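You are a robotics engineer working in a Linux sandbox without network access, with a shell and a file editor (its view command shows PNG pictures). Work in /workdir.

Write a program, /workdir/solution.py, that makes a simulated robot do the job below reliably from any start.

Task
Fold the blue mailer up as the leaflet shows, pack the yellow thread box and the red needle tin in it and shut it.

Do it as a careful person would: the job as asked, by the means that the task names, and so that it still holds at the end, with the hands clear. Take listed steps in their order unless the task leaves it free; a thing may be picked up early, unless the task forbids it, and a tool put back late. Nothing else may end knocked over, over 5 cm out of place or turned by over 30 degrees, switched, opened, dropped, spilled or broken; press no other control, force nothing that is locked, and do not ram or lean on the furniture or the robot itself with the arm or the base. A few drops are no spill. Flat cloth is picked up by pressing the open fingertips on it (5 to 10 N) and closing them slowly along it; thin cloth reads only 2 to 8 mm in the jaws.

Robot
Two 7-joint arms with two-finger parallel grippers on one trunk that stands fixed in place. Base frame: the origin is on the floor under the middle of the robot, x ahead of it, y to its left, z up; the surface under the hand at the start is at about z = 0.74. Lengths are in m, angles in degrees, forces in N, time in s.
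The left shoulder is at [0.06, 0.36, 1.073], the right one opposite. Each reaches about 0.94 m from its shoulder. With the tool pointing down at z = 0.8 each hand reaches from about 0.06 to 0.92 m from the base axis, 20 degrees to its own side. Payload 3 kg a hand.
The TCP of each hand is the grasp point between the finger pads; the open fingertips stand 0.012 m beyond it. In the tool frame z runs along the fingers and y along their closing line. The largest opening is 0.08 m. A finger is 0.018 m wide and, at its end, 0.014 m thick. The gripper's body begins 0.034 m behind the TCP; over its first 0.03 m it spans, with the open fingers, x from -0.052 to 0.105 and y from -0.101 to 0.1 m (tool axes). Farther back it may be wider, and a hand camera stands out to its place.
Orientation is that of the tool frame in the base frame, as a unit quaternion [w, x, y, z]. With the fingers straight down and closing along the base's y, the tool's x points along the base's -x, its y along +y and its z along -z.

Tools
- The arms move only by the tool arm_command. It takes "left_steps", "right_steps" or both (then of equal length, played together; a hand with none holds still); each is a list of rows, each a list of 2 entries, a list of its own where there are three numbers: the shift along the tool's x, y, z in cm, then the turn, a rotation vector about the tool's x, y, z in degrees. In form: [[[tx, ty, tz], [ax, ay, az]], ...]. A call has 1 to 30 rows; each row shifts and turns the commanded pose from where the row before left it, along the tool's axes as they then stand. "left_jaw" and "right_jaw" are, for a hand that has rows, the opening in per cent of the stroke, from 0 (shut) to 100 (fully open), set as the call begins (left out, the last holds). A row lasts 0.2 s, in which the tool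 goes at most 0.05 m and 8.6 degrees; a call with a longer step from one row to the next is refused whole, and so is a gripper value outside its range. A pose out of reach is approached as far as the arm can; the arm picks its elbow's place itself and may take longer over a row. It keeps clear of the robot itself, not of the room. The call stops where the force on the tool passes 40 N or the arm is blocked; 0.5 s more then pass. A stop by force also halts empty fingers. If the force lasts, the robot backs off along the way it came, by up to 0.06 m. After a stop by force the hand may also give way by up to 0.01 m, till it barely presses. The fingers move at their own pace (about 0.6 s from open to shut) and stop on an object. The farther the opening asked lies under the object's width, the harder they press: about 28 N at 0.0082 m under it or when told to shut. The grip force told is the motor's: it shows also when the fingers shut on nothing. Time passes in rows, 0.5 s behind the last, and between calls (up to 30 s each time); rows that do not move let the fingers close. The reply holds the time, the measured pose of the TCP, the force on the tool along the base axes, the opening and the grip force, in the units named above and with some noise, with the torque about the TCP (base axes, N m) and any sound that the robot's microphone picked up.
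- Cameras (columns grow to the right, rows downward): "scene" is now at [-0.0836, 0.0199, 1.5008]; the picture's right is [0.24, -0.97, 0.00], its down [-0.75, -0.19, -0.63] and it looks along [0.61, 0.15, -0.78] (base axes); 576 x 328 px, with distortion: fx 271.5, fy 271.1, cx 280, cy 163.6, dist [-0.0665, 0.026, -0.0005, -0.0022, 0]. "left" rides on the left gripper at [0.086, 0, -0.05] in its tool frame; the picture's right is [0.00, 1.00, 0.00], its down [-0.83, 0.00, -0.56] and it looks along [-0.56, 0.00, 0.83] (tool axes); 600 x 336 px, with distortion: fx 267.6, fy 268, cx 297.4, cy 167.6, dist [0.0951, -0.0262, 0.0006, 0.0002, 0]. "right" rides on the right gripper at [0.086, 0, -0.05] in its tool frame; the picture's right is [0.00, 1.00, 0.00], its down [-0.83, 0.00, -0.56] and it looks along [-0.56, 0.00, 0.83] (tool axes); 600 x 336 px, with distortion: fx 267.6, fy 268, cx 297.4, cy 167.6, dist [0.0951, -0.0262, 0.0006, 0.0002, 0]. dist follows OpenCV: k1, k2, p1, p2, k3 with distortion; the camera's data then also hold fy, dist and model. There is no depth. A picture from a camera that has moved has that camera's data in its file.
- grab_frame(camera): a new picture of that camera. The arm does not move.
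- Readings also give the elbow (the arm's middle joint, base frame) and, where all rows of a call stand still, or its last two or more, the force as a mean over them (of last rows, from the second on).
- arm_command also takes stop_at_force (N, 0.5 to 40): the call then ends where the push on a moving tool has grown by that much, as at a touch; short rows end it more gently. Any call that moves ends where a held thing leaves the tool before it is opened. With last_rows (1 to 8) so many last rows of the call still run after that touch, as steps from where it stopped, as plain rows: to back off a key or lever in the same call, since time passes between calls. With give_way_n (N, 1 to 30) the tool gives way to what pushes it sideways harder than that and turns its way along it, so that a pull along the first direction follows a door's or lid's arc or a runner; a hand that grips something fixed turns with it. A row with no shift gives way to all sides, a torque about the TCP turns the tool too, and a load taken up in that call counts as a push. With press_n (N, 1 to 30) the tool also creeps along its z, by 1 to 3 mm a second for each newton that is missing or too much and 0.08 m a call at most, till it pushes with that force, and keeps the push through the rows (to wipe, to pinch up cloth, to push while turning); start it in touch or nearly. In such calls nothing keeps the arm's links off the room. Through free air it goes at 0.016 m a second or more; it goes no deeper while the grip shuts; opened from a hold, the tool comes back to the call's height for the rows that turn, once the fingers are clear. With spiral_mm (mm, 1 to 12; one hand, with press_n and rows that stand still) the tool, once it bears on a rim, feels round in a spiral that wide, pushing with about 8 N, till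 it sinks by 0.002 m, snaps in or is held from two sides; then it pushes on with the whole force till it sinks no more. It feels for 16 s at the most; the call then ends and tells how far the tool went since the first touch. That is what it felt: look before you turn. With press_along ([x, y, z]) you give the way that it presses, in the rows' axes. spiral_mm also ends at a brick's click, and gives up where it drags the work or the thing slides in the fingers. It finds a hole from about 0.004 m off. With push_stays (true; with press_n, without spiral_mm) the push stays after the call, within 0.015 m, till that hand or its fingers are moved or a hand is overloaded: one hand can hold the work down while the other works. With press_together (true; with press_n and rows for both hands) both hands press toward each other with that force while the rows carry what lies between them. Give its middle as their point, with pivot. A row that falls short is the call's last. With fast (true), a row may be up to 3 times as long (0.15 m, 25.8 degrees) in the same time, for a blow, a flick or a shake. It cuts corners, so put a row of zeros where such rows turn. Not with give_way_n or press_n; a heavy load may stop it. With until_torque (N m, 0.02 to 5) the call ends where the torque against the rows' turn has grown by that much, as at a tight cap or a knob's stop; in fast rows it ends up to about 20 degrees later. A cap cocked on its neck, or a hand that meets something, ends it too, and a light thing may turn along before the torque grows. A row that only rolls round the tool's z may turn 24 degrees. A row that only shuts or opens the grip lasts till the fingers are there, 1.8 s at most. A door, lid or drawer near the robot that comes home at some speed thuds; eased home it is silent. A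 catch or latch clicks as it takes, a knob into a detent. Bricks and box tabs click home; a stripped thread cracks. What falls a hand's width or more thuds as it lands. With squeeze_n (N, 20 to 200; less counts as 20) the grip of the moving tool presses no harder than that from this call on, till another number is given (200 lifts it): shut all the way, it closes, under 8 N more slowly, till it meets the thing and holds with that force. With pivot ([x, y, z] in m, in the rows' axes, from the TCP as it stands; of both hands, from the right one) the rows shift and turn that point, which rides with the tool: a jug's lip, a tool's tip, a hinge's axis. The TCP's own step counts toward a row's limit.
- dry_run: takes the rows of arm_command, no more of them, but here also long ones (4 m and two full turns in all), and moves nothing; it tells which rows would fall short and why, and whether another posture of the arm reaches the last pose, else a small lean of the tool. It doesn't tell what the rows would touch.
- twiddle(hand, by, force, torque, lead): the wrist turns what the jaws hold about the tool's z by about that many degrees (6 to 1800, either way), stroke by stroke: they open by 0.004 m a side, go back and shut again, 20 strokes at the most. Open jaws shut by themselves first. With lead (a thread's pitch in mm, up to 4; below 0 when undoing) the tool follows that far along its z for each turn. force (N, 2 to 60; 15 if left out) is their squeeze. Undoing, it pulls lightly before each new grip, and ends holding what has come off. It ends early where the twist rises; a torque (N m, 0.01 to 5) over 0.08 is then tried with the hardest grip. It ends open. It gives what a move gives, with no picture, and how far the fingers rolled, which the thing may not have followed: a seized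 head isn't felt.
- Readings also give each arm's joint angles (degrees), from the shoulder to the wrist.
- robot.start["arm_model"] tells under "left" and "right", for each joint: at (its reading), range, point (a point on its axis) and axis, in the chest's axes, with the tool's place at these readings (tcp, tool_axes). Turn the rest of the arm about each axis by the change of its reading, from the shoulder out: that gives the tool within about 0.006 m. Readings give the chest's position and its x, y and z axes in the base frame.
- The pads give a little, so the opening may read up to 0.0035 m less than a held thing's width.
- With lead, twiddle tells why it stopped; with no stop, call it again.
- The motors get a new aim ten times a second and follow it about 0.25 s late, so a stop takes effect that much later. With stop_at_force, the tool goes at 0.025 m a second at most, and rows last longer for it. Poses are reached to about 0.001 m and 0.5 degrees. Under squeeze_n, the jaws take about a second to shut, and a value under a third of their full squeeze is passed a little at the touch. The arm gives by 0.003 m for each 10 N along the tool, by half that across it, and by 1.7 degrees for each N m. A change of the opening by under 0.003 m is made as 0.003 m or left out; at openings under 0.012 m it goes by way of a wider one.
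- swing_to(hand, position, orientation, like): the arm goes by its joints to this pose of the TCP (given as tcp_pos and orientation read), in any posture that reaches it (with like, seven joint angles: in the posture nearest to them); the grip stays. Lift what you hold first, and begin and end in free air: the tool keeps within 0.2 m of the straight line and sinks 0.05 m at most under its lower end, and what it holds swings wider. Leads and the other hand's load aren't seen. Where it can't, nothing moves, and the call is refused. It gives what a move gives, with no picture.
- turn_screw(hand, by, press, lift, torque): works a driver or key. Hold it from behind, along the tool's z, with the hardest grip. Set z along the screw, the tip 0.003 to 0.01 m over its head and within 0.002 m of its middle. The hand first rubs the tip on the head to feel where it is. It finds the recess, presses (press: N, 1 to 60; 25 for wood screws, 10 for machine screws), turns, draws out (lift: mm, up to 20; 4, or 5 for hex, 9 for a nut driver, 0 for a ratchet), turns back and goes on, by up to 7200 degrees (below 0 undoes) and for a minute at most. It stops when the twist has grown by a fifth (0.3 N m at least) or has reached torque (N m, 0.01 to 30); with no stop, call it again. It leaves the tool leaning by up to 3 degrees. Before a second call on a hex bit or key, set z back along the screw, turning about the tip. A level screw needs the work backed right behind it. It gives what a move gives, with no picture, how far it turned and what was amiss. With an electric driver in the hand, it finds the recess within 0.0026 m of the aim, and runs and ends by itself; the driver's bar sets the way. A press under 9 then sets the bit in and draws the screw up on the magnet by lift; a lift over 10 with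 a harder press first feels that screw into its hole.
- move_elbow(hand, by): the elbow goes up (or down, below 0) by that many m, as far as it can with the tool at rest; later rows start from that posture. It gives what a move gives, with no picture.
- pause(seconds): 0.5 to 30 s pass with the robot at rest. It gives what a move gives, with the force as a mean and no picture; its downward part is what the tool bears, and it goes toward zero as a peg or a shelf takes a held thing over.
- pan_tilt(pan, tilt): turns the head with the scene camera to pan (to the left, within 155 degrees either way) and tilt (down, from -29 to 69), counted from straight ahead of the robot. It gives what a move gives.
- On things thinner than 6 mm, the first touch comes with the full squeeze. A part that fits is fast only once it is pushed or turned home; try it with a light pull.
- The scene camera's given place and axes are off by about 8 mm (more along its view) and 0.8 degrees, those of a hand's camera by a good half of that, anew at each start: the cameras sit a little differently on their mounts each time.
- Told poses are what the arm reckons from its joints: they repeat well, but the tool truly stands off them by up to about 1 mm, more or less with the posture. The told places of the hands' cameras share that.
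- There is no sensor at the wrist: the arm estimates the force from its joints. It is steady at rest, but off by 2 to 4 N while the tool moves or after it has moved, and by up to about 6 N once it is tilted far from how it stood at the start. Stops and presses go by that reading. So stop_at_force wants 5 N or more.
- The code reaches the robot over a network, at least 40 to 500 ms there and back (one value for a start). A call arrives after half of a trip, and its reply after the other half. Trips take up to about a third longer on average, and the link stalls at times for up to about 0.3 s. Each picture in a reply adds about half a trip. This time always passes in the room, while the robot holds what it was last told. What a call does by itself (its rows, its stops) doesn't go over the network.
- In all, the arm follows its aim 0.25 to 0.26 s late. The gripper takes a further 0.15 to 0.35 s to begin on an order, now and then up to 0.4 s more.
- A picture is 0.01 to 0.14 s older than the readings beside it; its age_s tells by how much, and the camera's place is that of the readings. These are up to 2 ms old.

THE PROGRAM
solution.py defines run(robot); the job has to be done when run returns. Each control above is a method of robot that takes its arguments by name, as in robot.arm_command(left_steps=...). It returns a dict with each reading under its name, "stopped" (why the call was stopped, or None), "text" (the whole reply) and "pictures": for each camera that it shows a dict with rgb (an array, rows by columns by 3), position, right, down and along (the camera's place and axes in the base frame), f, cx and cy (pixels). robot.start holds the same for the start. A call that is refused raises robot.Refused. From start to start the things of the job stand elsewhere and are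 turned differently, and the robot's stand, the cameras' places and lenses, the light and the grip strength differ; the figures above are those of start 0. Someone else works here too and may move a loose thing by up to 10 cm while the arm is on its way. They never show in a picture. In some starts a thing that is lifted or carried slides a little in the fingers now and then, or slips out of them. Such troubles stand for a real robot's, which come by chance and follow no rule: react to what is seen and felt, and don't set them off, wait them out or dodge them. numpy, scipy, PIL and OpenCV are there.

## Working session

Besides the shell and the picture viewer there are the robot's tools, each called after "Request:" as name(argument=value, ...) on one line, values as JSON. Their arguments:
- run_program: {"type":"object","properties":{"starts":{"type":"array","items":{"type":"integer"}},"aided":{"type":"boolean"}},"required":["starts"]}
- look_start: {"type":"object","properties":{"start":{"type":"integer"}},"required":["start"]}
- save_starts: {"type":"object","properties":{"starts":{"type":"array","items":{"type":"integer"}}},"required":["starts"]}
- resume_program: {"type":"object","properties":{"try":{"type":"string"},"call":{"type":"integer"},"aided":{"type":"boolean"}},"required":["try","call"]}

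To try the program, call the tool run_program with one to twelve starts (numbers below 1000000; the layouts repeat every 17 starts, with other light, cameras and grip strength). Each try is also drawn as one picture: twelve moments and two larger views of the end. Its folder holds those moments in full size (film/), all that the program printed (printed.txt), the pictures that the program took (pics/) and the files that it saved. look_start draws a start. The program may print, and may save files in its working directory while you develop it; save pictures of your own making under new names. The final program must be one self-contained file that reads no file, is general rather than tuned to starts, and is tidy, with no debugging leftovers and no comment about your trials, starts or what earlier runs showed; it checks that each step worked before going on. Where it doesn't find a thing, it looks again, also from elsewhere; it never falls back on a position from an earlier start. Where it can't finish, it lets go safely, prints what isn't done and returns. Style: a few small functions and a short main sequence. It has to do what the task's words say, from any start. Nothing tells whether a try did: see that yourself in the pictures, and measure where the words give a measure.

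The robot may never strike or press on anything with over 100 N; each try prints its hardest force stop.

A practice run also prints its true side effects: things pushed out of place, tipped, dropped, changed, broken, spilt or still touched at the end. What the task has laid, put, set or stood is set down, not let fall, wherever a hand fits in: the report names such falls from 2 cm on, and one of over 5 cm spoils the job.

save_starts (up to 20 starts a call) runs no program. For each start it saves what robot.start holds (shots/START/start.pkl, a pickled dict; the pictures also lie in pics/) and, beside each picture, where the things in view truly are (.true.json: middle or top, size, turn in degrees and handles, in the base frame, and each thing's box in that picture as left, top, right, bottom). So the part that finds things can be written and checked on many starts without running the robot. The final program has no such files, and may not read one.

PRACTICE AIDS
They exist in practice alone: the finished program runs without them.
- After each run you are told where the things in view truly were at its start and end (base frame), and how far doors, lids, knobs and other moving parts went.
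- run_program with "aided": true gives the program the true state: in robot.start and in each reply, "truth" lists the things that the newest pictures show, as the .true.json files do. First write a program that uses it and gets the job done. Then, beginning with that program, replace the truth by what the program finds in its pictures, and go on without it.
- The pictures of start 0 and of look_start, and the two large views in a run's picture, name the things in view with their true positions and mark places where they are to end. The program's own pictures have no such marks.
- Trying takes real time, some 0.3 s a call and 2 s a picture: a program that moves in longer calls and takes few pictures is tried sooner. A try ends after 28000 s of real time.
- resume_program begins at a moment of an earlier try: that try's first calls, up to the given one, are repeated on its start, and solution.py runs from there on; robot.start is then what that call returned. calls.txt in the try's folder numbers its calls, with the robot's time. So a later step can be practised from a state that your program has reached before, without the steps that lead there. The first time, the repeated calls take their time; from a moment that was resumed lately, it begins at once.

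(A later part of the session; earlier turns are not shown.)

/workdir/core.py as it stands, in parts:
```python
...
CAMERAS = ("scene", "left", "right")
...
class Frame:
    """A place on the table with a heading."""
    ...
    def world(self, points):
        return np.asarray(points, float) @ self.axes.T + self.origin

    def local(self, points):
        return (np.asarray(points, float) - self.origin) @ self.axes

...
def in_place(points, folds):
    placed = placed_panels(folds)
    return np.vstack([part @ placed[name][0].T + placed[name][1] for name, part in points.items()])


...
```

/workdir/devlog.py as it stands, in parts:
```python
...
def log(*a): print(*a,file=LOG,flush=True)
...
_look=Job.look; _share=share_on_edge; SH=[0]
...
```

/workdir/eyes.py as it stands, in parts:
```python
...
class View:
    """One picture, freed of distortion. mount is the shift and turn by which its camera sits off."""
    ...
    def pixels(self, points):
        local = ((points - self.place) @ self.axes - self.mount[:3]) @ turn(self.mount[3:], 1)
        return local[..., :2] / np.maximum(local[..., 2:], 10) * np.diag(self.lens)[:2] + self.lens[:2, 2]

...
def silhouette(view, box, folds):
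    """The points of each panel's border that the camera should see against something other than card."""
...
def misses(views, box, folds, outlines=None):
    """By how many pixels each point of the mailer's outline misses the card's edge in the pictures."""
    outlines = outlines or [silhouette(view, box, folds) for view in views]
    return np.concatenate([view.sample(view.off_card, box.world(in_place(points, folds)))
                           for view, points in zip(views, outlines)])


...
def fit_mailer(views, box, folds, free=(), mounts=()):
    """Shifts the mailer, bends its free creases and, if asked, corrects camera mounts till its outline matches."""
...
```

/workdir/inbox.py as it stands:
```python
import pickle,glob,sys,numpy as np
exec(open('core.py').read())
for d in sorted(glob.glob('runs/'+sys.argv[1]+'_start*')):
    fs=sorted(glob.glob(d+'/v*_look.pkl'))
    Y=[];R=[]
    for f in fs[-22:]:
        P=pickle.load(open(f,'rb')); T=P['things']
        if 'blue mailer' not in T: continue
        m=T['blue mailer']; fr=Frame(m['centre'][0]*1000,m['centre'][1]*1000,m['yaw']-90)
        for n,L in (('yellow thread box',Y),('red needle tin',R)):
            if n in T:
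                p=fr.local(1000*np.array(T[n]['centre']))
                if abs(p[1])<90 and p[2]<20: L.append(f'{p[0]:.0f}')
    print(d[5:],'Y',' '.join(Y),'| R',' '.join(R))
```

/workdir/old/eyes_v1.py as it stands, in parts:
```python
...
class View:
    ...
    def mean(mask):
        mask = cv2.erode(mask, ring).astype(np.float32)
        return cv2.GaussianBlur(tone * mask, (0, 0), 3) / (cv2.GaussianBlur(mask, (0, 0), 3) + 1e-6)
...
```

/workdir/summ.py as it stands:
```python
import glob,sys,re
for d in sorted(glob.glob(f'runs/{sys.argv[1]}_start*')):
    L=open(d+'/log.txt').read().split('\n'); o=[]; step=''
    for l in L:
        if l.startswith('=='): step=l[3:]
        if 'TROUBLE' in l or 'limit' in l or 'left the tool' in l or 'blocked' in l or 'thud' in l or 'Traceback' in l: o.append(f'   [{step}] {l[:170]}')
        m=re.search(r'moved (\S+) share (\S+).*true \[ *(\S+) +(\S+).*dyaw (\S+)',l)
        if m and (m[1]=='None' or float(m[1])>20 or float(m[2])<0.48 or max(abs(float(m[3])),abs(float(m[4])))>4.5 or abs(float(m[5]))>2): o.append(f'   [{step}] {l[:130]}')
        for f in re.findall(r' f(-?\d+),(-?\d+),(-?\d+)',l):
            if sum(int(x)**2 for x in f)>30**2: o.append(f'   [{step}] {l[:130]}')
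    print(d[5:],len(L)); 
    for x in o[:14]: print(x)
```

```bash
cd /workdir && python summ.py 086 && python inbox.py 086
```

```text
086_start212 320
   [back_up] 314  691s R 38.3,-1.4,78.9 f2,-0,2 g41.3  STOP row 3 (right hand): the held thing left the tool
086_start213 327
   [back_up] 325  655s R 39.1,-0.1,74.9 f0,-1,2 g41.0  STOP row 4 (right hand): the held thing left the tool
086_start214 350
   [make_room thread box] 206  453s L 61.7,-252.0,7.3 f2,0,-1 g45.6  STOP row 5 (left hand): passed its limit at 45 N 
   [make_room thread box] TROUBLE stopped in row 5 (left hand): the force on the tool passed its limit at 45 N (the readings are from after the stop); the commanded pose is now the measured one
   [make_room thread box] TROUBLE stopped in row 5 (left hand): the force on the tool passed its limit at 45 N (the readings are from after the stop); the commanded pose is now the measured one
086_start215 327
   [back_up] 325  641s R 37.9,-0.4,79.1 f-1,1,1 g41.0  STOP row 4 (right hand): the held thing left the tool
086_start216 328
   [back_up] 326  636s R 38.2,0.5,81.1 f-1,2,2 g41.4  STOP row 1 (right hand): the held thing left the tool
086_start217 320
   [raise_flap 1] 172 LOOK (711,-65,181) moved 4.3 share 0.65 cpu 0.7 outer+1=46 | true [-1.8 -5.4  2. ] dyaw -0.4 F=90 B=88 fe+=86 be-=90 be+=84 O-
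   [back_up] 314  646s R 38.1,-0.5,77.6 f-2,1,2 g40.9  STOP row 3 (right hand): the held thing left the tool
086_start218 335
   [bring_near]  33 LOOK (594,-257,5) moved 21.9 share 0.99 cpu 0.7 | true [ 0.3 -0.4  2. ] dyaw 0.2 
   [set_down thread box -0.0] 234  553s L -9.0,42.1,14.2 f-2,2,-1 g45.6  STOP row 7 (left hand): passed its limit at 40 N 
   [back_up] 331  773s R 36.9,-1.0,79.2 f-1,1,4 g41.3  STOP row 3 (right hand): the held thing left the tool
086_start219 319
   [hold_rim left -1] 253  518s R -56.0,66.7,133.2 f-2,6,3 g13.5  STOP row 4 (right hand): the held thing left the tool
   [back_up] 313  642s R 40.1,0.1,71.7 f-1,0,5 g41.7  STOP row 5 (right hand): the held thing left the tool
086_start220 318
086_start221 288
   [raise_flap -1] 108 LOOK (540,-101,-2) moved 1.1 share 0.84 cpu 0.7 outer-1=46 | true [-1.   5.7  2. ] dyaw -0.2 F=90 B=70 fe-=86 fe+=-5 O-=44
   [hold_front 1] 145 LOOK (639,-66,180) moved 2.1 share 0.79 cpu 0.6 | true [ 1.2 -4.6  1. ] dyaw 0.2 F=88 B=88 fe-=90 fe+=-5 be-=90 O-=90 T-=90 I-
   [hold_front 1] 152 LOOK (642,-66,179) moved 2.9 share 0.65 cpu 0.6 back=88 | true [ 1.6 -5.   2. ] dyaw 0.5 F=89 B=88 fe-=90 fe+=-5 be-=90 O-=90 
   [raise_flap 1] 171 LOOK (641,-67,180) moved 1.6 share 0.56 cpu 0.7 outer+1=12 | true [-0.7 -4.6  2. ] dyaw -1.4 F=90 B=88 fe-=90 fe+=79 be-=90 be
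   [raise_flap 1] TROUBLE the side flap did not come up
   [hold_front 1] 195 LOOK (639,-67,180) moved 2.4 share 0.65 cpu 0.7 back=88 | true [-1.7 -5.6  2. ] dyaw -0.3 F=90 B=88 fe-=90 fe+=79 be-=90 be+=6
   [fold_ear 1 -1] TROUBLE the right hand fell short
   [fold_ear 1 -1] TROUBLE the right hand fell short
   [put_back] 215 LOOK (632,-28,178) moved 40.5 share 0.72 cpu 3.1 lid=4 | true [ 0.7 -1.9  1. ] dyaw 0.4 fe+=103 be+=103 T-=90 T+=157 I+=11
   [raise_flap 1] 243 LOOK (626,-30,180) moved 3.5 share 0.56 cpu 0.7 outer+1=6 | true [-1.4 -5.3  2. ] dyaw -1.1 F=90 B=89 fe+=78 be-=90 be+=68 O-=
   [raise_flap 1] TROUBLE the side flap did not come up
   [hold_front 1] 260 LOOK (625,-30,180) moved 3.5 share 0.75 cpu 0.5 | true [-0.7 -4.8  2. ] dyaw -0.7 F=90 B=89 fe-=90 fe+=78 be-=90 O-=90 T-=89 I
   [hold_front 1] 265 LOOK (622,-30,180) moved 3.4 share 0.63 cpu 0.7 back=88 | true [-1.6 -4.9  2. ] dyaw -0.1 F=90 B=89 fe-=90 fe+=78 be-=90 be+=6
   [raise_flap 1] 284 LOOK (620,-30,181) moved 3.3 share 0.54 cpu 0.6 outer+1=12 | true [-1.2 -4.8  2. ] dyaw -0.6 F=90 B=89 fe+=78 be-=90 be+=68 O-
086_start222 328
   [hold_front 1] 165 LOOK (636,-66,181) moved 1.3 share 0.63 cpu 0.7 back=88 | true [ 1.  -5.5  2. ] dyaw -0.5 F=90 B=88 fe-=90 fe+=-8 be-=90 O-=90
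   [raise_flap 1] 184 LOOK (634,-66,183) moved 5.6 share 0.62 cpu 0.7 outer+1=46 | true [-2.5 -4.8  2. ] dyaw -1.8 F=90 B=88 fe-=90 fe+=86 be-=90 be
   [hold_rim left -1] 270 LOOK (635,-9,178) moved 4.6 share 0.65 cpu 0.8 wing+1=89 | true [ 4.7 -3.   2. ] dyaw 0.6 F=90 B=89 fe-=90 be-=90 O-=90 T-=89 
   [back_up] 322  666s R -1.3,-0.1,138.4 f1,1,1 g41.2  STOP row 1 (right hand): the held thing left the tool
   [back_up] 326  673s R 40.9,0.6,72.3 f-0,1,1 g40.8  STOP row 5 (right hand): the held thing left the tool
086_start223 331
   [take_front_wall]  72 LOOK (539,-136,-2) moved 20.4 share 0.93 cpu 1.0 back=68 front=42 | true [1.  1.4 1. ] dyaw -0.1 F=43 B=69
   [hold_rim right 1] 282  553s L -56.2,-66.4,135.3 f-4,-2,2 g12.9  STOP row 4 (left hand): the held thing left the tool
   [back_up] 324  637s R -2.2,-0.5,138.4 f-2,1,2 g41.0  STOP row 4 (right hand): the held thing left the tool
   [back_up] 328  643s L -127.6,-0.4,113.0 f1,3,1 g79.7  STOP row 2 (right hand): the held thing left the tool
086_start212 Y -10 -10 -9 -9 -9 -9 -9 -9 -9 -7 | R -13 -14 -14 -14 -15 -15 -14 -14 -12
086_start213 Y -6 -6 -6 -6 -7 -8 -8 -7 -7 -5 | R -7 -6 -6 -7 -15 -15 -14 -14 -10
086_start214 Y -9 -9 -9 -9 -9 -10 -10 -9 -9 -6 | R -8 -7 -7 -7 -15 -15 -13 -13 -10
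086_start215 Y -8 -8 -7 -7 -8 -9 -9 -8 -8 -8 | R -9 -8 -8 -9 -15 -15 -14 -14 -12
086_start216 Y -6 -6 -5 -5 -5 -6 -6 -5 -5 -3 | R -7 -7 -7 -7 -14 -14 -11 -11 -11
086_start217 Y -3 -3 -4 -4 -4 -5 -5 -5 -5 -3 | R -5 -4 -4 -4 -15 -15 -12 -12 -11
086_start218 Y -10 -10 -9 -9 -10 -9 -9 -9 -9 -7 | R -9 -9 -9 -9 -15 -15 -13 -13 -12
086_start219 Y -9 -9 -8 -9 -9 -10 -10 -9 -9 -6 | R -8 -9 -8 -8 -15 -15 -14 -14 -11
086_start220 Y -9 -9 -8 -8 -9 -9 -9 -8 -8 -7 | R -9 -8 -8 -8 -15 -15 -15 -15 -11
086_start221 Y  | R 
086_start222 Y -2 -2 -3 -3 -2 -3 -3 -4 -4 -2 | R -1 -1 -1 -1 -14 -14 -13 -13 -10
086_start223 Y -5 -5 -6 -6 -7 -7 -7 -9 -9 -7 | R -4 -4 -4 -4 -14 -14 -14 -14 -12
```

```bash
cd /workdir && awk '/== lock_wall -1/{f=1} f' runs/086_start221/log.txt | cut -c1-230 | sed -n 1,110p
```

```text
== lock_wall -1
124  296s R 44.4,73.8,31.2 f-1,-0,-2 g9.4  
== click_home -1
125  299s R 37.5,-95.0,31.0 f1,0,-2 g13.3  
126  300s R 38.3,-94.7,26.8 f0,-0,0 g13.7  
127  303s R 37.6,-94.9,21.9 f0,-1,-1 g13.7  STOP row 10 (right hand): changed by as much as was asked
128  305s R 37.6,-94.9,22.1 f1,-1,-2 g9.4  
129  307s R 37.6,-95.9,21.2 f3,-2,6 g10.5  
130  311s R 37.4,-95.5,20.4 f3,2,13 g14.8 click, click 
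131  313s R 37.1,-96.3,19.4 f0,0,1 g14.8  STOP row 5 (right hand): changed by as much as was asked
132  314s R 39.2,-93.6,29.8 f1,0,-2 g14.8  
133  316s L 10.6,-540.4,260.0 f-1,2,-0 g80.0  
134  318s R 39.0,-93.7,29.5 f1,1,-2 g9.4  
135  320s R 33.3,-157.0,29.3 f1,-0,-2 g9.4  
136  322s R 39.4,-93.7,29.3 f1,-0,-2 g49.5  
137  324s R 39.5,-94.2,108.9 f1,0,-2 g49.5  
138  327s R 46.5,215.0,260.6 f0,-0,-2 g49.5  
141 LOOK (639,-64,180) moved 10.6 share 0.89 cpu 0.6 | true [ 1.4 -2.6  1. ] dyaw 0.4 F=88 B=88 fe+=-5
== roll_wall 1
== hold_front 1
142  333s L 61.6,-87.3,93.2 f1,0,-0 g49.9  
145 LOOK (639,-66,180) moved 2.1 share 0.79 cpu 0.6 | true [ 1.2 -4.6  1. ] dyaw 0.2 F=88 B=88 fe-=90 fe+=-5 be-=90 O-=90 T-=90 I-=90
146  337s swing_to L 61.1,-89.9,93.7 f0,-0,0 g49.9 j3 41  
147  338s swing_to L 61.2,-90.1,93.3 f0,-0,-0 g49.9 j3 43  
148  341s L 60.7,-62.0,34.1 f1,0,2 g49.9  
149  344s L 60.6,-61.8,34.4 f0,1,2 g2.7  
152 LOOK (642,-66,179) moved 2.9 share 0.65 cpu 0.6 back=88 | true [ 1.6 -5.   2. ] dyaw 0.5 F=89 B=88 fe-=90 fe+=-5 be-=90 O-=90 T-=90 I-=90
153  352s R 131.4,196.5,49.9 f3,-0,-0 g80.0  
== fold_ear 1 1
154  354s R 135.3,139.3,29.0 f2,-2,0 g80.0  
155  361s R 88.8,78.7,19.4 f-1,-1,-1 g80.0  
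156  363s R 88.8,78.7,19.4 f-0,-1,0 g80.0  
157  365s R 69.7,177.0,28.6 f1,-1,-0 g80.0  
== fold_ear 1 -1
158  367s R -43.6,142.2,28.0 f2,-1,-0 g56.9  
159  374s R -3.5,78.8,19.1 f4,0,-1 g56.6  
160  375s R -3.5,78.8,19.1 f4,0,-1 g56.6  
161  377s R 15.4,176.8,28.7 f2,-3,-1 g56.9  
== raise_flap 1
162  379s R 82.4,247.5,10.7 f1,-0,-2 g80.0  
163  381s L 46.5,-61.8,69.1 f0,1,-2 g2.7  
164  383s R 82.0,214.5,27.0 f1,4,0 g80.0  
165  385s L 60.9,-61.0,34.6 f-1,-1,0 g2.7  
166  388s R 82.2,150.4,69.9 f2,1,0 g80.0  
167  392s R 81.8,98.5,82.1 f1,-1,-2 g80.0  
168  394s R 81.8,237.7,51.3 f1,-1,0 g80.0  
171 LOOK (641,-67,180) moved 1.6 share 0.56 cpu 0.7 outer+1=12 | true [-0.7 -4.6  2. ] dyaw -1.4 F=90 B=88 fe-=90 fe+=79 be-=90 be+=69 O-=90 T-=90 I-=90 O+=5 T+=36
TROUBLE the side flap did not come up
== start_over
== let_go
== put_back
172  399s L 59.7,-63.2,34.5 f-0,-1,-1 g39.8  
173  401s L 59.9,-85.8,89.9 f-0,1,-0 g39.8  
174  403s L 59.6,-85.5,260.9 f-0,0,-0 g39.8  
175  405s R 85.8,235.4,50.8 f1,-1,0 g80.0  
176  407s R 86.1,285.8,83.4 f1,-2,-1 g80.0  
177  409s R 86.9,285.2,259.1 f0,-1,-1 g80.0  
178  411s move_elbow L 59.4,-85.2,260.4 f-1,0,-1 g39.8 j3 14  
179  414s L 26.1,-384.1,299.0 f-1,0,-0 g39.8  
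180  419s R 32.3,217.5,280.3 f1,1,-3 g80.0  
181  420s move_elbow R 32.4,217.7,280.4 f1,1,-2 g80.0 j3 -41  
184 LOOK (643,-63,179) moved 4.6 share 0.82 cpu 2.7 lid=-1 | true [ 0.8 -1.1  1. ] dyaw -0.2 F=90 fe+=79 be+=69 O+=5 T+=37
== roll_wall 1
== hold_front 1
185  428s L 61.7,-86.4,92.9 f1,1,1 g49.9  
188 LOOK (641,-66,180) moved 4.1 share 0.73 cpu 0.5 | true [-1.  -4.2  1. ] dyaw -0.8 F=90 B=88 fe-=90 fe+=79 be-=90 O-=90 T-=90 I-=90
189  431s swing_to L 58.9,-90.3,93.3 f0,-0,-0 g49.9 j3 41  
190  432s swing_to L 58.8,-90.5,93.1 f0,0,0 g49.9 j3 43  
191  436s L 61.7,-61.4,33.9 f-1,1,1 g49.9  
192  438s L 61.5,-61.9,33.9 f-1,1,1 g2.7  
195 LOOK (639,-67,180) moved 2.4 share 0.65 cpu 0.7 back=88 | true [-1.7 -5.6  2. ] dyaw -0.3 F=90 B=88 fe-=90 fe+=79 be-=90 be+=69 O-=90 T-=90 I-=90 O+=5
196  447s R 129.6,195.0,49.3 f1,-2,-1 g80.0  
== fold_ear 1 1
197  448s R 130.7,143.6,33.1 f1,6,16 g80.0  
198  455s L 57.3,-68.7,34.3 f-0,-11,1 g5.1 R 83.4,84.2,21.2 f-1,11,5 g80.0  
199  457s L 57.3,-68.7,34.3 f-0,-11,1 g5.1 R 83.5,84.2,21.2 f-1,11,5 g80.0  
200  459s R 69.1,173.9,27.0 f4,-3,-1 g79.6  
== fold_ear 1 -1
201  461s L 59.0,-65.9,33.8 f2,-6,2 g2.7 R -46.5,144.0,28.7 f-0,6,0 g56.6  
202  468s L 63.3,-68.5,33.6 f14,-16,4 g2.7 R -12.8,89.2,25.7 f-7,16,11 g58.1  
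TROUBLE the right hand fell short
TROUBLE the right hand fell short
== start_over
== let_go
== put_back
203  470s L 59.7,-62.5,33.9 f1,0,1 g39.8  
204  472s L 58.8,-85.4,89.5 f1,1,1 g39.8  
205  474s L 58.9,-85.8,260.3 f-1,-0,-1 g39.8  
206  476s R -6.6,76.2,20.0 f1,-1,2 g66.7  
207  478s R -5.8,127.4,50.7 f3,-2,-0 g66.7  
208  480s R -6.6,127.2,260.2 f2,-1,-1 g66.7  
209  481s move_elbow L 58.9,-85.8,260.3 f0,0,0 g39.8 j3 56  
210  484s L 24.2,-383.7,298.5 f-1,1,-0 g39.8  
211  490s R 31.4,218.3,279.7 f1,0,-1 g66.7  
212  491s move_elbow R 31.4,218.4,279.5 f2,0,-1 g66.7 j3 -44  
215 LOOK (632,-28,178) moved 40.5 share 0.72 cpu 3.1 lid=4 | true [ 0.7 -1.9  1. ] dyaw 0.4 fe+=103 be+=103 T-=90 T+=157 I+=11
== roll_wall 1
== hold_front 1
216  499s L 62.0,-85.6,92.6 f1,1,1 g49.9  
219 LOOK (630,-30,178) moved 3.4 share 0.66 cpu 0.5 | true [-0.6 -4.1  1. ] dyaw -0.5 F=91 B=91 fe-=90 fe+=103 be-=90 be+=103 O-=90 T-=90 I-=90
220  505s L 62.2,-61.2,32.5 f0,-1,1 g49.9  
221  508s L 62.1,-61.2,32.5 f0,-1,1 g2.7  
224 LOOK (628,-30,179) moved 3.4 share 0.55 cpu 0.7 back=88 | true [-1.2 -4.5  2. ] dyaw -0.1 F=91 B=91 fe-=90 fe+=79 be-=90 be+=75 O-=90 T-=90 I-=90 O+=5
225  517s R 130.6,195.5,49.4 f1,-0,-0 g79.6  
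== fold_ear 1 1
226  518s R 134.7,137.9,27.5 f2,-1,-2 g79.6  
227  525s L 57.5,-68.3,33.1 f0,-13,2 g5.1 R 84.4,84.4,21.4 f0,12,4 g80.0  
228  526s L 57.5,-68.3,33.1 f0,-13,2 g4.7 R 84.4,84.4,21.4 f0,12,4 g80.0  
229  528s R 69.5,173.5,27.4 f5,-3,-1 g79.2  
== fold_ear 1 -1
```

```bash
cd /workdir && cat > ears.py <<'E'
import glob,sys,re
for run in sys.argv[1:]:
  for d in sorted(glob.glob(f'runs/{run}_start*')):
    L=open(d+'/log.txt').read().split('\n'); o=d[5:]; last=None; seen=set()
    for i,l in enumerate(L):
        if ' LOOK ' in l:
            m=re.search(r'true \[ *(\S+) +(\S+).*dyaw (\S+)',l)
            if 'outer' in l.split('|')[0] and m:
                s='+' if 'outer+1' in l else '-'
                if s in seen: continue
                seen.add(s)
                g=lambda k:(re.search(re.escape(k)+r'=(\S+)',l.split('|')[1]) or [0,'?'])[1]
                o+=f" | {s} before {last[1]:>4},{last[2]:>4},{last[3]:>4} fe {g('fe'+s)} be {g('be'+s)} O {g('O'+s)} T {g('T'+s)}"
            last=m or last
    print(o)
E
python ears.py 077 080 086
```

```text
077_start102 | - before  0.9,-1.2, 0.4 fe 87 be ? O 45 T ? | + before  -2.,-3.1, 0.1 fe 86 be 84 O 45 T ?
077_start105 | - before -1.4, 0.5, 0.3 fe 87 be ? O 45 T ? | + before  1.9,-3.1, 0.3 fe 86 be 84 O 45 T ?
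077_start106 | - before  0.4,-0.7, 0.4 fe 86 be ? O 45 T ? | + before  1.9, 1.5,-0.0 fe 86 be 85 O 46 T ?
077_start107 | - before -0.8,-0.7,-0.1 fe 86 be ? O 46 T ? | + before -0.1,-4.4,-0.2 fe 86 be 84 O 45 T ?
077_start108 | - before  1.9,-0.6,-0.7 fe 86 be ? O 46 T ? | + before  0.7, 1.1, 0.6 fe 87 be 85 O 46 T ?
077_start109 | - before -1.5, 1.8,-0.6 fe 86 be ? O 45 T ? | + before  2.1,-1.6, 0.1 fe 86 be 85 O 45 T ?
077_start112 | - before  0.7,-0.5, 0.1 fe 87 be ? O 46 T ? | + before  0.4,-2.9, 0.2 fe 86 be 84 O 45 T ?
077_start114 | - before -0.8,-0.6,-0.8 fe 86 be 87 O 45 T ? | + before  3.2, 1.5, 0.9 fe 87 be 85 O 46 T ?
077_start117 | - before  0.9, 0.6, 0.0 fe 86 be ? O 45 T ? | + before  1.7, -0., 1.2 fe 86 be 85 O 46 T ?
077_start118 | - before  -1.,  2.,-0.3 fe 86 be ? O 46 T ? | + before  2.6,-1.5, 0.3 fe 87 be 85 O 46 T ?
080_start119 | - before -0.6, 0.1, 0.4 fe 87 be ? O 45 T ? | + before  -0.,-3.2,-0.1 fe 86 be 84 O 45 T ?
080_start120 | - before -1.6, 1.6,-0.2 fe 86 be ? O 45 T ? | + before  1.3,-0.8, 0.1 fe 87 be 85 O 46 T ?
080_start121 | - before  1.3,-0.7,-0.1 fe 86 be ? O 45 T ? | + before  2.4, 0.7, 0.9 fe 86 be 85 O 45 T ?
080_start122 | - before -3.4, -1., 1.0 fe 88 be ? O 46 T ? | + before  4.2, 1.5, 0.6 fe 86 be 86 O 45 T ?
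080_start123 | - before  1.4, 0.8, 0.3 fe 86 be ? O 45 T ? | + before   1.,-0.7, 0.6 fe 87 be 84 O 45 T ?
080_start124 | - before  -1.,-0.1,-0.1 fe 86 be ? O 46 T ? | + before  1.7, -2., 0.4 fe 86 be 84 O 46 T ?
080_start125 | - before  -2., 1.8,-0.1 fe 86 be ? O 45 T ? | + before  2.9,-1.5, 0.2 fe 86 be 84 O 45 T ?
080_start127 | - before -0.5, 1.2, 0.1 fe 86 be ? O 45 T ? | + before  1.9,-0.3, 1.1 fe 87 be 85 O 46 T ?
080_start128 | - before  0.5, 1.5, 0.4 fe 86 be ? O 45 T ? | + before  0.1,-1.2, 0.1 fe 86 be 84 O 45 T ?
080_start130 | - before  0.2, 1.8,-0.3 fe 86 be ? O 45 T ? | + before  1.8,-1.8, 0.9 fe 86 be 85 O 45 T ?
080_start132 | - before -2.1, 0.2,-0.4 fe 87 be 87 O 46 T ? | + before  4.8,  0., 0.7 fe 86 be 85 O 46 T ?
080_start133 | - before -1.4,-0.4, 0.7 fe 86 be ? O 45 T ? | + before  1.9, 0.6, 0.7 fe 86 be 84 O 45 T ?
086_start212 | - before -2.2, 1.6, 0.2 fe 86 be ? O 45 T ? | + before  2.6,-2.9,-0.5 fe 86 be 85 O 45 T ?
086_start213 | - before  0.2,-1.3, 0.2 fe 86 be ? O 45 T ? | + before  0.2, 1.3, 0.3 fe 87 be 85 O 46 T ?
086_start214 | - before -1.2,-0.9, 0.3 fe 86 be ? O 45 T ? | + before   3.,  0.,-0.0 fe 86 be 85 O 45 T ?
086_start215 | - before -0.5,-1.2, 0.1 fe 86 be ? O 45 T ? | + before  1.7,-0.4, 0.6 fe 86 be 84 O 45 T ?
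086_start216 | - before -0.6, 0.1,-0.2 fe 86 be 86 O 45 T ? | + before  1.3,-0.6, 0.6 fe 86 be 84 O 45 T ?
086_start217 | - before -0.8, 1.2, 0.4 fe 86 be 85 O 45 T ? | + before  0.8,-2.4,-0.3 fe 86 be 84 O 44 T ?
086_start218 | - before -0.3,-0.9, 0.7 fe 87 be ? O 46 T ? | + before  0.8,-1.1, 0.4 fe 86 be 85 O 46 T ?
086_start219 | - before  0.2,-1.8,-0.1 fe 86 be ? O 45 T ? | + before  2.6, 2.8, 0.3 fe 87 be 85 O 46 T ?
086_start220 | - before  1.2, -0., 0.6 fe 87 be ? O 45 T ? | + before  0.6, 0.6, 0.7 fe 87 be 85 O 46 T ?
086_start221 | - before  -0., 2.7, 0.0 fe 86 be ? O 44 T ? | + before  1.6, -5., 0.5 fe 79 be 69 O 5 T 36
086_start222 | - before -0.7, 1.8,-0.8 fe 86 be ? O 45 T ? | + before   1.,-5.5,-0.5 fe 86 be 84 O 44 T ?
086_start223 | - before  0.2, 0.8,-0.2 fe 86 be ? O 45 T ? | + before  0.7,-1.8, 0.6 fe 86 be 84 O 45 T ?
```

```bash
cd /workdir && ls *.py | tr '\n' ' '; cat > ov2.py <<'E'
import pickle,sys,numpy as np,cv2
exec(open('core.py').read()+open('eyes.py').read())
def load(f):
    P=pickle.load(open(f,'rb')); m=P['things']['blue mailer']; true=Frame(m['centre'][0]*1000,m['centre'][1]*1000,m['yaw']-90)
    return P,true,[View(P['pics'][c],P['mounts'][c]) for c in CAMERAS]
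if __name__=='__main__':
    P,true,views=load(sys.argv[1]); folds=P['before'][1]; print(folds,P['mounts'])
    ims=[]
    for c,v in zip(CAMERAS,views):
        b,_=fit_mailer([v],true,folds); print(c,b.local(true.origin).round(1),round((true.yaw-b.yaw+180)%360-180,1),len(misses([v],b,folds)))
        im=cv2.resize(v.rgb.astype(np.uint8),None,fx=2,fy=2)
        pts=true.world(in_place(silhouette(v,true,folds),folds))
        for p in v.pixels(pts): cv2.circle(im,(int(2*p[0]+1),int(2*p[1]+1)),1,(255,0,0),-1)
        ims.append(cv2.copyMakeBorder(im,0,672-im.shape[0],0,1200-im.shape[1],0))
    cv2.imwrite('a.png',np.vstack(ims)[...,::-1])
E
python ov2.py runs/086_start221/v152_look.pkl
```

```text
check.py clear.py core.py dev.py devlog.py ears.py edge.py exp1.py exp2.py extra.py eyes.py fake.py hands.py holdscan.py inbox.py j3scan.py job.py model.py overlay.py plain.py res.py res2.py s1.py s2.py s3.py s4.py s5.py s6.py sheet.py solution.py stages.py summ.py t1.py t2.py t3.py t4.py t_pick.py trk.py view.py vt.py vt10.py vt11.py vt2.py vt3.py vt4.py vt5.py vt6.py vt7.py vt8.py vt9.py whole.py {'front': 90, 'back': 89, ('front ear', 1): -8, ('front ear', -1): 90, ('back ear', -1): 90, ('outer', -1): 90, ('top', -1): 90, ('inner', -1): 90} {'scene': array([ 1.29427874, -0.13401601, 12.67178395, -0.14769063,  1.02032926,
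       -0.45840492]), 'left': array([ 1.36990608, -0.35708242,  1.12880989,  0.26216624,  0.05462161,
        0.05566824]), 'right': array([-0.09784522,  1.33316538, -2.77893445, -0.38897715,  0.02843326,
       -0.20464361])}
scene [ 1.8 -3.6  0. ] -0.0 410
left [-1.5 -5.3  0. ] -0.1 31
right [ 3.3 -3.3  0. ] 1.0 238
```

View /workdir/a.png

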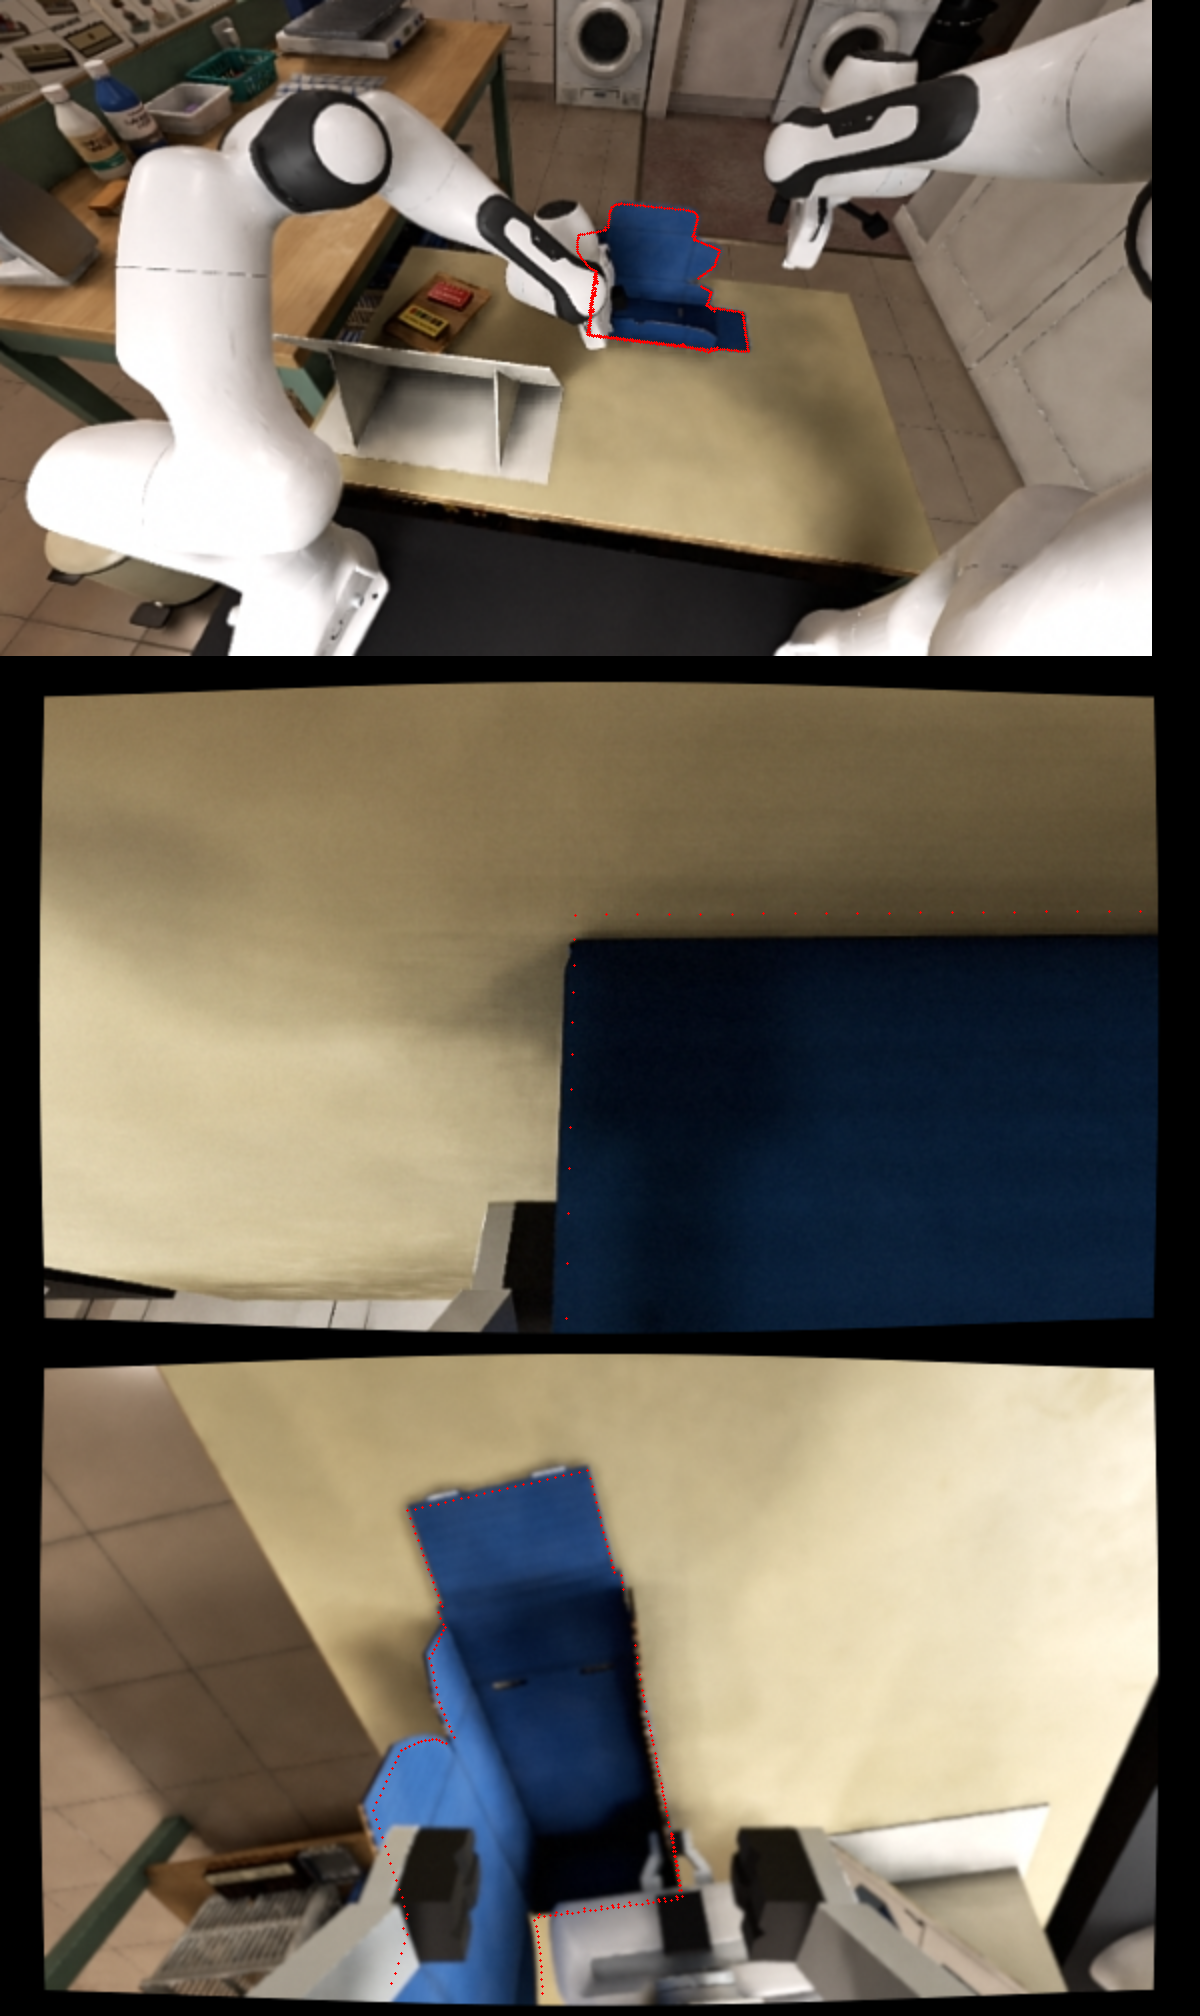

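```bash
cd /workdir && grep -H '^box' runs/086_start*/log.txt runs/080_start*/log.txt | cut -c6-90; ls runs/086_start221/pics | head -20; grep LOOK runs/086_start221/log.txt | cut -c1-105 | head -18;  grep LOOK runs/086_start222/log.txt | cut -c1-105
```

```text
086_start212/log.txt:box (589,-161,-4) true [-0.6  2.2  1. ] dyaw -0.6  leaflet (326,
086_start213/log.txt:box (639,-212,11) true [ 0.9 -1.3  1. ] dyaw 0.1  leaflet (326,1
086_start214/log.txt:box (638,-321,15) true [-0.7  0.3  1. ] dyaw 0.1  leaflet (373,8
086_start215/log.txt:box (659,-205,-3) true [ 0.3 -0.3  1. ] dyaw -0.3  leaflet (335,
086_start216/log.txt:box (723,-212,-17) true [ 0.3 -0.1  1. ] dyaw 0.3  leaflet (444,
086_start217/log.txt:box (687,-244,7) true [-0.1  1.7  1. ] dyaw -0.4  leaflet (436,1
086_start218/log.txt:box (654,-115,6) true [0.5 0.4 1. ] dyaw 0.1  leaflet (308,154) 
086_start219/log.txt:box (602,-194,10) true [-0.7 -2.5  1. ] dyaw -0.5  leaflet (339,
086_start220/log.txt:box (605,-150,-17) true [ 1.3 -0.1  1. ] dyaw -0.1  leaflet (323
086_start221/log.txt:box (584,-117,33) true [1.3 1.8 1. ] dyaw -0.4  leaflet (344,277
086_start222/log.txt:box (685,-204,-17) true [-1.5  1.   1. ] dyaw -0.5  leaflet (330
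086_start223/log.txt:box (648,-158,28) true [ 1.8 -0.1  1. ] dyaw -0.5  leaflet (341,
080_start119/log.txt:box (583,-115,33) true [ 0.8 -0.   1. ] dyaw -0.4  leaflet (346,
080_start120/log.txt:box (685,-204,-18) true [-0.9  0.3  1. ] dyaw -0.1  leaflet (330
080_start121/log.txt:box (649,-157,27) true [ 1.1 -1.   1. ] dyaw -0.3  leaflet (341,
080_start122/log.txt:box (668,-219,-4) true [-2.1 -0.2  1. ] dyaw 0.3  leaflet (388,1
080_start123/log.txt:box (636,-315,-22) true [0.9 1.5 1. ] dyaw 0.7  leaflet (374,85)
080_start124/log.txt:box (691,-123,-18) true [-0.5 -0.3  1. ] dyaw 0.2  leaflet (375,
080_start125/log.txt:box (632,-212,1) true [-2.   1.2  1. ] dyaw 0.1  leaflet (324,18
080_start127/log.txt:box (589,-159,-5) true [-0.3  0.2  1. ] dyaw -0.1  leaflet (329,
080_start128/log.txt:box (640,-214,11) true [0.4 1.5 1. ] dyaw 0.3  leaflet (324,183)
080_start130/log.txt:box (660,-207,-2) true [-0.7  2.6  1. ] dyaw -0.6  leaflet (336,
080_start132/log.txt:box (689,-241,7) true [-2.2 -0.7  1. ] dyaw -0.3  leaflet (441,1
080_start133/log.txt:box (653,-115,6) true [ 0.5 -0.4  1. ] dyaw 0.4  leaflet (368,27
000_left.json
000_left.png
000_right.json
000_right.png
000_scene.json
000_scene.png
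001_scene.json
001_scene.png
005_scene.json
005_scene.png
006_left.json
006_left.png
007_right.json
007_right.png
011_scene.json
011_scene.png
012_left.json
012_left.png
013_right.json
013_right.png
 19 LOOK (584,-118,33) moved 0.9 share 0.86 cpu 0.7 | true [1.7 2.6 1. ] dyaw -0.4 
 25 LOOK (584,-118,33) moved 0.5 share 0.79 cpu 0.5 | true [1.4 2.6 2. ] dyaw -0.3 
 43 LOOK (741,-116,0) moved 4.7 share 0.65 cpu 0.6 | true [2.6 2.8 2. ] dyaw -0.2 F=89
 59 LOOK (543,-100,-2) moved 18.4 share 0.90 cpu 1.0 back=68 front=42 | true [-0.5  3.   1. ] dyaw -0.0 F
 63 LOOK (543,-101,-2) moved 1.2 share 0.91 cpu 0.7 | true [0.3 3.5 1. ] dyaw -0.3 F=43 B=68
 69 LOOK (543,-101,-2) moved 0.6 share 0.87 cpu 0.6 | true [-0.1  3.6  2. ] dyaw -0.1 F=43 B=68
 79 LOOK (541,-100,-2) moved 2.6 share 0.77 cpu 0.9 front=84 back=68 | true [1.1 3.3 2. ] dyaw 0.1 F=86 B
 83 LOOK (541,-100,-2) moved 0.3 share 0.87 cpu 0.5 | true [0.9 3.2 2. ] dyaw 0.2 F=86 B=68 fe-=-5 fe+=-5
 88 LOOK (540,-100,-2) moved 1.4 share 0.80 cpu 0.8 back=67 | true [-0.   2.7  2. ] dyaw 0.0 F=90 B=68 fe
108 LOOK (540,-101,-2) moved 1.1 share 0.84 cpu 0.7 outer-1=46 | true [-1.   5.7  2. ] dyaw -0.2 F=90 B=7
141 LOOK (639,-64,180) moved 10.6 share 0.89 cpu 0.6 | true [ 1.4 -2.6  1. ] dyaw 0.4 F=88 B=88 fe+=-5
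145 LOOK (639,-66,180) moved 2.1 share 0.79 cpu 0.6 | true [ 1.2 -4.6  1. ] dyaw 0.2 F=88 B=88 fe-=90 fe+
152 LOOK (642,-66,179) moved 2.9 share 0.65 cpu 0.6 back=88 | true [ 1.6 -5.   2. ] dyaw 0.5 F=89 B=88 fe
171 LOOK (641,-67,180) moved 1.6 share 0.56 cpu 0.7 outer+1=12 | true [-0.7 -4.6  2. ] dyaw -1.4 F=90 B=8
184 LOOK (643,-63,179) moved 4.6 share 0.82 cpu 2.7 lid=-1 | true [ 0.8 -1.1  1. ] dyaw -0.2 F=90 fe+=79 
188 LOOK (641,-66,180) moved 4.1 share 0.73 cpu 0.5 | true [-1.  -4.2  1. ] dyaw -0.8 F=90 B=88 fe-=90 fe
195 LOOK (639,-67,180) moved 2.4 share 0.65 cpu 0.7 back=88 | true [-1.7 -5.6  2. ] dyaw -0.3 F=90 B=88 f
215 LOOK (632,-28,178) moved 40.5 share 0.72 cpu 3.1 lid=4 | true [ 0.7 -1.9  1. ] dyaw 0.4 fe+=103 be+=1
 19 LOOK (686,-203,-18) moved 1.6 share 0.90 cpu 0.7 | true [-2.1 -0.4  1. ] dyaw -0.4 
 28 LOOK (605,-264,-18) moved 14.0 share 0.88 cpu 0.7 | true [-2.3  2.6  2. ] dyaw -0.6 
 32 LOOK (605,-265,-18) moved 0.5 share 0.84 cpu 0.6 | true [-2.5  3.   2. ] dyaw -0.6 
 38 LOOK (606,-265,-18) moved 0.7 share 0.74 cpu 0.6 | true [-1.9  2.5  2. ] dyaw -0.7 
 56 LOOK (740,-215,1) moved 6.1 share 0.62 cpu 0.6 | true [3.6 1.5 2. ] dyaw -1.0 F=89
 72 LOOK (530,-201,-2) moved 18.8 share 0.83 cpu 1.1 back=68 front=42 | true [-1.9  3.1  1. ] dyaw 0.3 F=
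 76 LOOK (528,-201,-2) moved 2.3 share 0.83 cpu 0.7 | true [-0.3  2.8  1. ] dyaw -0.2 F=43 B=68
 82 LOOK (529,-201,-2) moved 1.3 share 0.87 cpu 0.5 | true [-1.2  2.7  2. ] dyaw 0.0 F=43 B=68
 92 LOOK (526,-200,-2) moved 3.9 share 0.73 cpu 0.9 front=83 back=68 | true [0.1 2.2 2. ] dyaw -0.6 F=87 
 96 LOOK (526,-200,-3) moved 0.8 share 0.83 cpu 0.5 | true [-0.3  2.4  2. ] dyaw -0.3 F=87 B=68 fe-=-8 fe
101 LOOK (528,-201,-2) moved 2.2 share 0.83 cpu 0.6 back=67 | true [-0.7  1.8  2. ] dyaw -0.8 F=90 B=68 f
121 LOOK (530,-202,-2) moved 2.7 share 0.87 cpu 0.6 outer-1=46 | true [-0.6  1.7  2. ] dyaw -0.3 F=90 B=7
154 LOOK (636,-61,180) moved 6.8 share 0.92 cpu 0.6 | true [ 2.5 -1.3  1. ] dyaw -0.2 F=88 B=88 fe+=-8
158 LOOK (635,-64,180) moved 3.3 share 0.77 cpu 0.6 | true [ 1.5 -4.5  1. ] dyaw -0.3 F=88 B=88 fe-=90 fe
165 LOOK (636,-66,181) moved 1.3 share 0.63 cpu 0.7 back=88 | true [ 1.  -5.5  2. ] dyaw -0.5 F=90 B=88 f
184 LOOK (634,-66,183) moved 5.6 share 0.62 cpu 0.7 outer+1=46 | true [-2.5 -4.8  2. ] dyaw -1.8 F=90 B=8
212 LOOK (632,-5,180) moved 3.3 share 0.88 cpu 0.7 | true [ 1.1 -1.6  1. ] dyaw -0.2 F=90 fe+=90 be+=90 T
223 LOOK (632,-5,180) moved 0.4 share 0.95 cpu 0.5 | true [ 1.  -1.5  1. ] dyaw 0.0 F=90 B=89 fe-=90 be-=
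245 LOOK (633,-5,180) moved 1.1 share 0.93 cpu 0.5 | true [ 1.6 -1.1  1. ] dyaw 0.3 F=90 B=89 fe-=90 be-=
260 LOOK (633,-6,179) moved 1.1 share 0.73 cpu 0.5 | true [ 2.2 -1.6  1. ] dyaw 0.6 F=90 B=89 fe-=90 be-=
270 LOOK (635,-9,178) moved 4.6 share 0.65 cpu 0.8 wing+1=89 | true [ 4.7 -3.   2. ] dyaw 0.6 F=90 B=89 f
276 LOOK (633,-9,180) moved 4.0 share 0.73 cpu 0.5 | true [ 2.6 -2.8  1. ] dyaw -0.9 F=90 B=89 fe-=90 fe+
286 LOOK (628,-8,181) moved 5.2 share 0.62 cpu 0.7 wing-1=89 | true [-1.6  1.1  2. ] dyaw -0.5 F=90 B=89 
295 LOOK (612,-115,269) moved 6.3 share 0.84 cpu 0.9 tuck=-1 lid=-0 | true [-2.1 -1.   1. ] dyaw 0.7 F=90
299 LOOK (615,-116,269) moved 2.8 share 0.81 cpu 0.4 | true [-2.6 -3.7  1. ] dyaw 0.9 F=90 B=90 be+=90 O-
311 LOOK (612,-118,269) moved 3.9 share 0.82 cpu 0.8 tuck=58 lid=8 | true [-2.  -1.7  1. ] dyaw -0.3 F=90
315 LOOK (608,-118,269) moved 3.5 share 0.69 cpu 0.6 | true [-2.2  1.6  1. ] dyaw 0.1 F=90 B=91 Lid=5 Tuc
336 LOOK (612,-122,269) moved 4.2 share 0.96 cpu 0.7 lid=91 | true [-1.5 -2.1  1. ] dyaw -0.9 F=89 B=91 L
```

```bash
cd /workdir && nproc && cat > vb.py <<'E'
import glob,re,sys
from multiprocessing import Pool
from ov2 import *
def looks(d):
    L=open(d+'/log.txt').read().split('\n'); out={}; step=''
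    for l in L:
        if l.startswith('=='): step=l[3:]
        m=re.match(r' *(\d+) LOOK',l)
        if m and step.startswith('hold_front') and 'back=' in l: out.setdefault(step,int(m[1]))
    return out
def one(d):
    o=[]
    for step,n in looks(d).items():
        P,true,views=load(f'{d}/v{n:03d}_look.pkl'); folds=P['before'][1]
        for sel in ((0,1,2),(0,2),(0,),(1,),(2,)):
            b,_=fit_mailer([views[i] for i in sel],true,folds,['back'] if sel!=(1,) else []); o+=list(b.local(true.origin)[:2])
    return o
if __name__=='__main__':
    D=sorted(glob.glob('runs/086_start*')+glob.glob('runs/080_start*'))
    with Pool(2) as p: R=np.array(p.map(one,D))
    np.set_printoptions(precision=1,suppress=True,linewidth=200)
    print('v: side- all,noL,S,L,R | side+ ...')
    for d,r in zip(D,R): print(d[5:],r[1:10:2],r[11::2])
    print('mean u',R.mean(0)[::2],'\nstd u',R.std(0)[::2]);print('mean v',R.mean(0)[1::2],'\nstd v',R.std(0)[1::2])
E
python vb.py
```

```text
2
v: side- all,noL,S,L,R | side+ ...
080_start119 [ 0.1 -0.2  0.7  2.7 -0.3] [-3.2 -0.8 -1.9 -3.3 -0.3]
080_start120 [1.6 1.3 1.1 3.5 1.5] [-0.8 -1.3 -2.  -0.5 -1.2]
080_start121 [-0.4 -0.5 -0.2 -0.8 -0.6] [ 0.8  0.2 -0.9  2.8  0.4]
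080_start122 [ -0.9  -0.9  -0.7 -16.5  -1.2] [ 1.1  0.4 -0.3  2.6  0.7]
080_start123 [ 0.8  0.8 -0.   0.   0.8] [-0.7 -0.7 -1.5 -9.9 -0.7]
080_start124 [-0.2 -0.4  0.6 -2.7 -0.7] [-2.1  0.1  0.9 -2.3 -0.1]
080_start125 [1.8 1.7 1.9 2.  1.7] [-1.4 -1.6 -2.4 -1.4 -1.2]
080_start127 [ 1.2  1.1  0.2 -0.8  1.2] [-0.3 -0.4 -1.   3.5 -0.4]
080_start128 [ 1.5  1.7  1.6 -1.7  1.8] [-1.6 -1.4 -2.   3.2 -1.3]
080_start130 [1.8 1.7 2.8 5.7 1.6] [-1.8 -1.6 -2.6 -7.4 -1.3]
080_start132 [ 0.3  0.5 -0.1 -6.9  0.4] [ 0.  -0.2  1.   4.2 -0.2]
080_start133 [-0.3 -0.7 -0.7 -8.8 -0.6] [ 0.5  0.3 -0.7  4.7  0.6]
086_start212 [ 1.5  1.6  2.9 -1.7  1.4] [-2.9 -3.  -2.5  2.4 -3.2]
086_start213 [-1.2 -1.4 -1.   0.7 -1.4] [  1.3   1.6 -25.6   1.4   1.8]
086_start214 [-1.  -1.2 -0.4 -1.2 -1.2] [ 0.  -0.4 -0.7  0.3 -0.4]
086_start215 [-1.2 -1.5 -0.8  0.7 -1.5] [-0.4 -1.6 -2.7  2.  -1.3]
086_start216 [ 0.  -0.1  0.9 -1.3 -0.3] [-0.6 -0.2 -0.4 -0.5 -0.2]
086_start217 [1.2 0.9 2.9 4.3 0.9] [-2.3 -1.9 -3.  -6.6 -1.7]
086_start218 [ -0.8  -1.2   0.1 -12.4  -1.4] [-1.1 -0.9 -1.2 -1.  -0.6]
086_start219 [-1.8 -1.7 -1.8 -0.9 -1.6] [2.8 2.  1.2 4.  2.2]
086_start220 [-0.1 -0.2 -0.6 -1.  -0.2] [ 0.7  0.  -0.9  2.8  0.4]
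086_start221 [2.6 2.6 2.9 0.2 2.7] [-5.1 -3.3 -4.1 -5.3 -3.2]
086_start222 [1.8 1.8 2.9 0.6 1.8] [-2.1 -1.8 -2.5 -6.  -1.7]
086_start223 [0.9 0.8 1.2 0.5 0.9] [ -1.7  -1.6 -30.6  -1.5  -1.5]
mean u [-0.7 -0.3  0.3 -1.8 -0.8  1.3  1.6  0.2  0.7  2. ] 
std u [1.1 1.1 1.2 2.8 1.2 1.2 1.  1.8 2.7 1.3]
mean v [ 0.4  0.3  0.7 -1.5  0.2 -0.9 -0.8 -3.6 -0.5 -0.6] 
std v [1.2 1.2 1.4 5.  1.3 1.7 1.2 7.5 4.  1.3]
```

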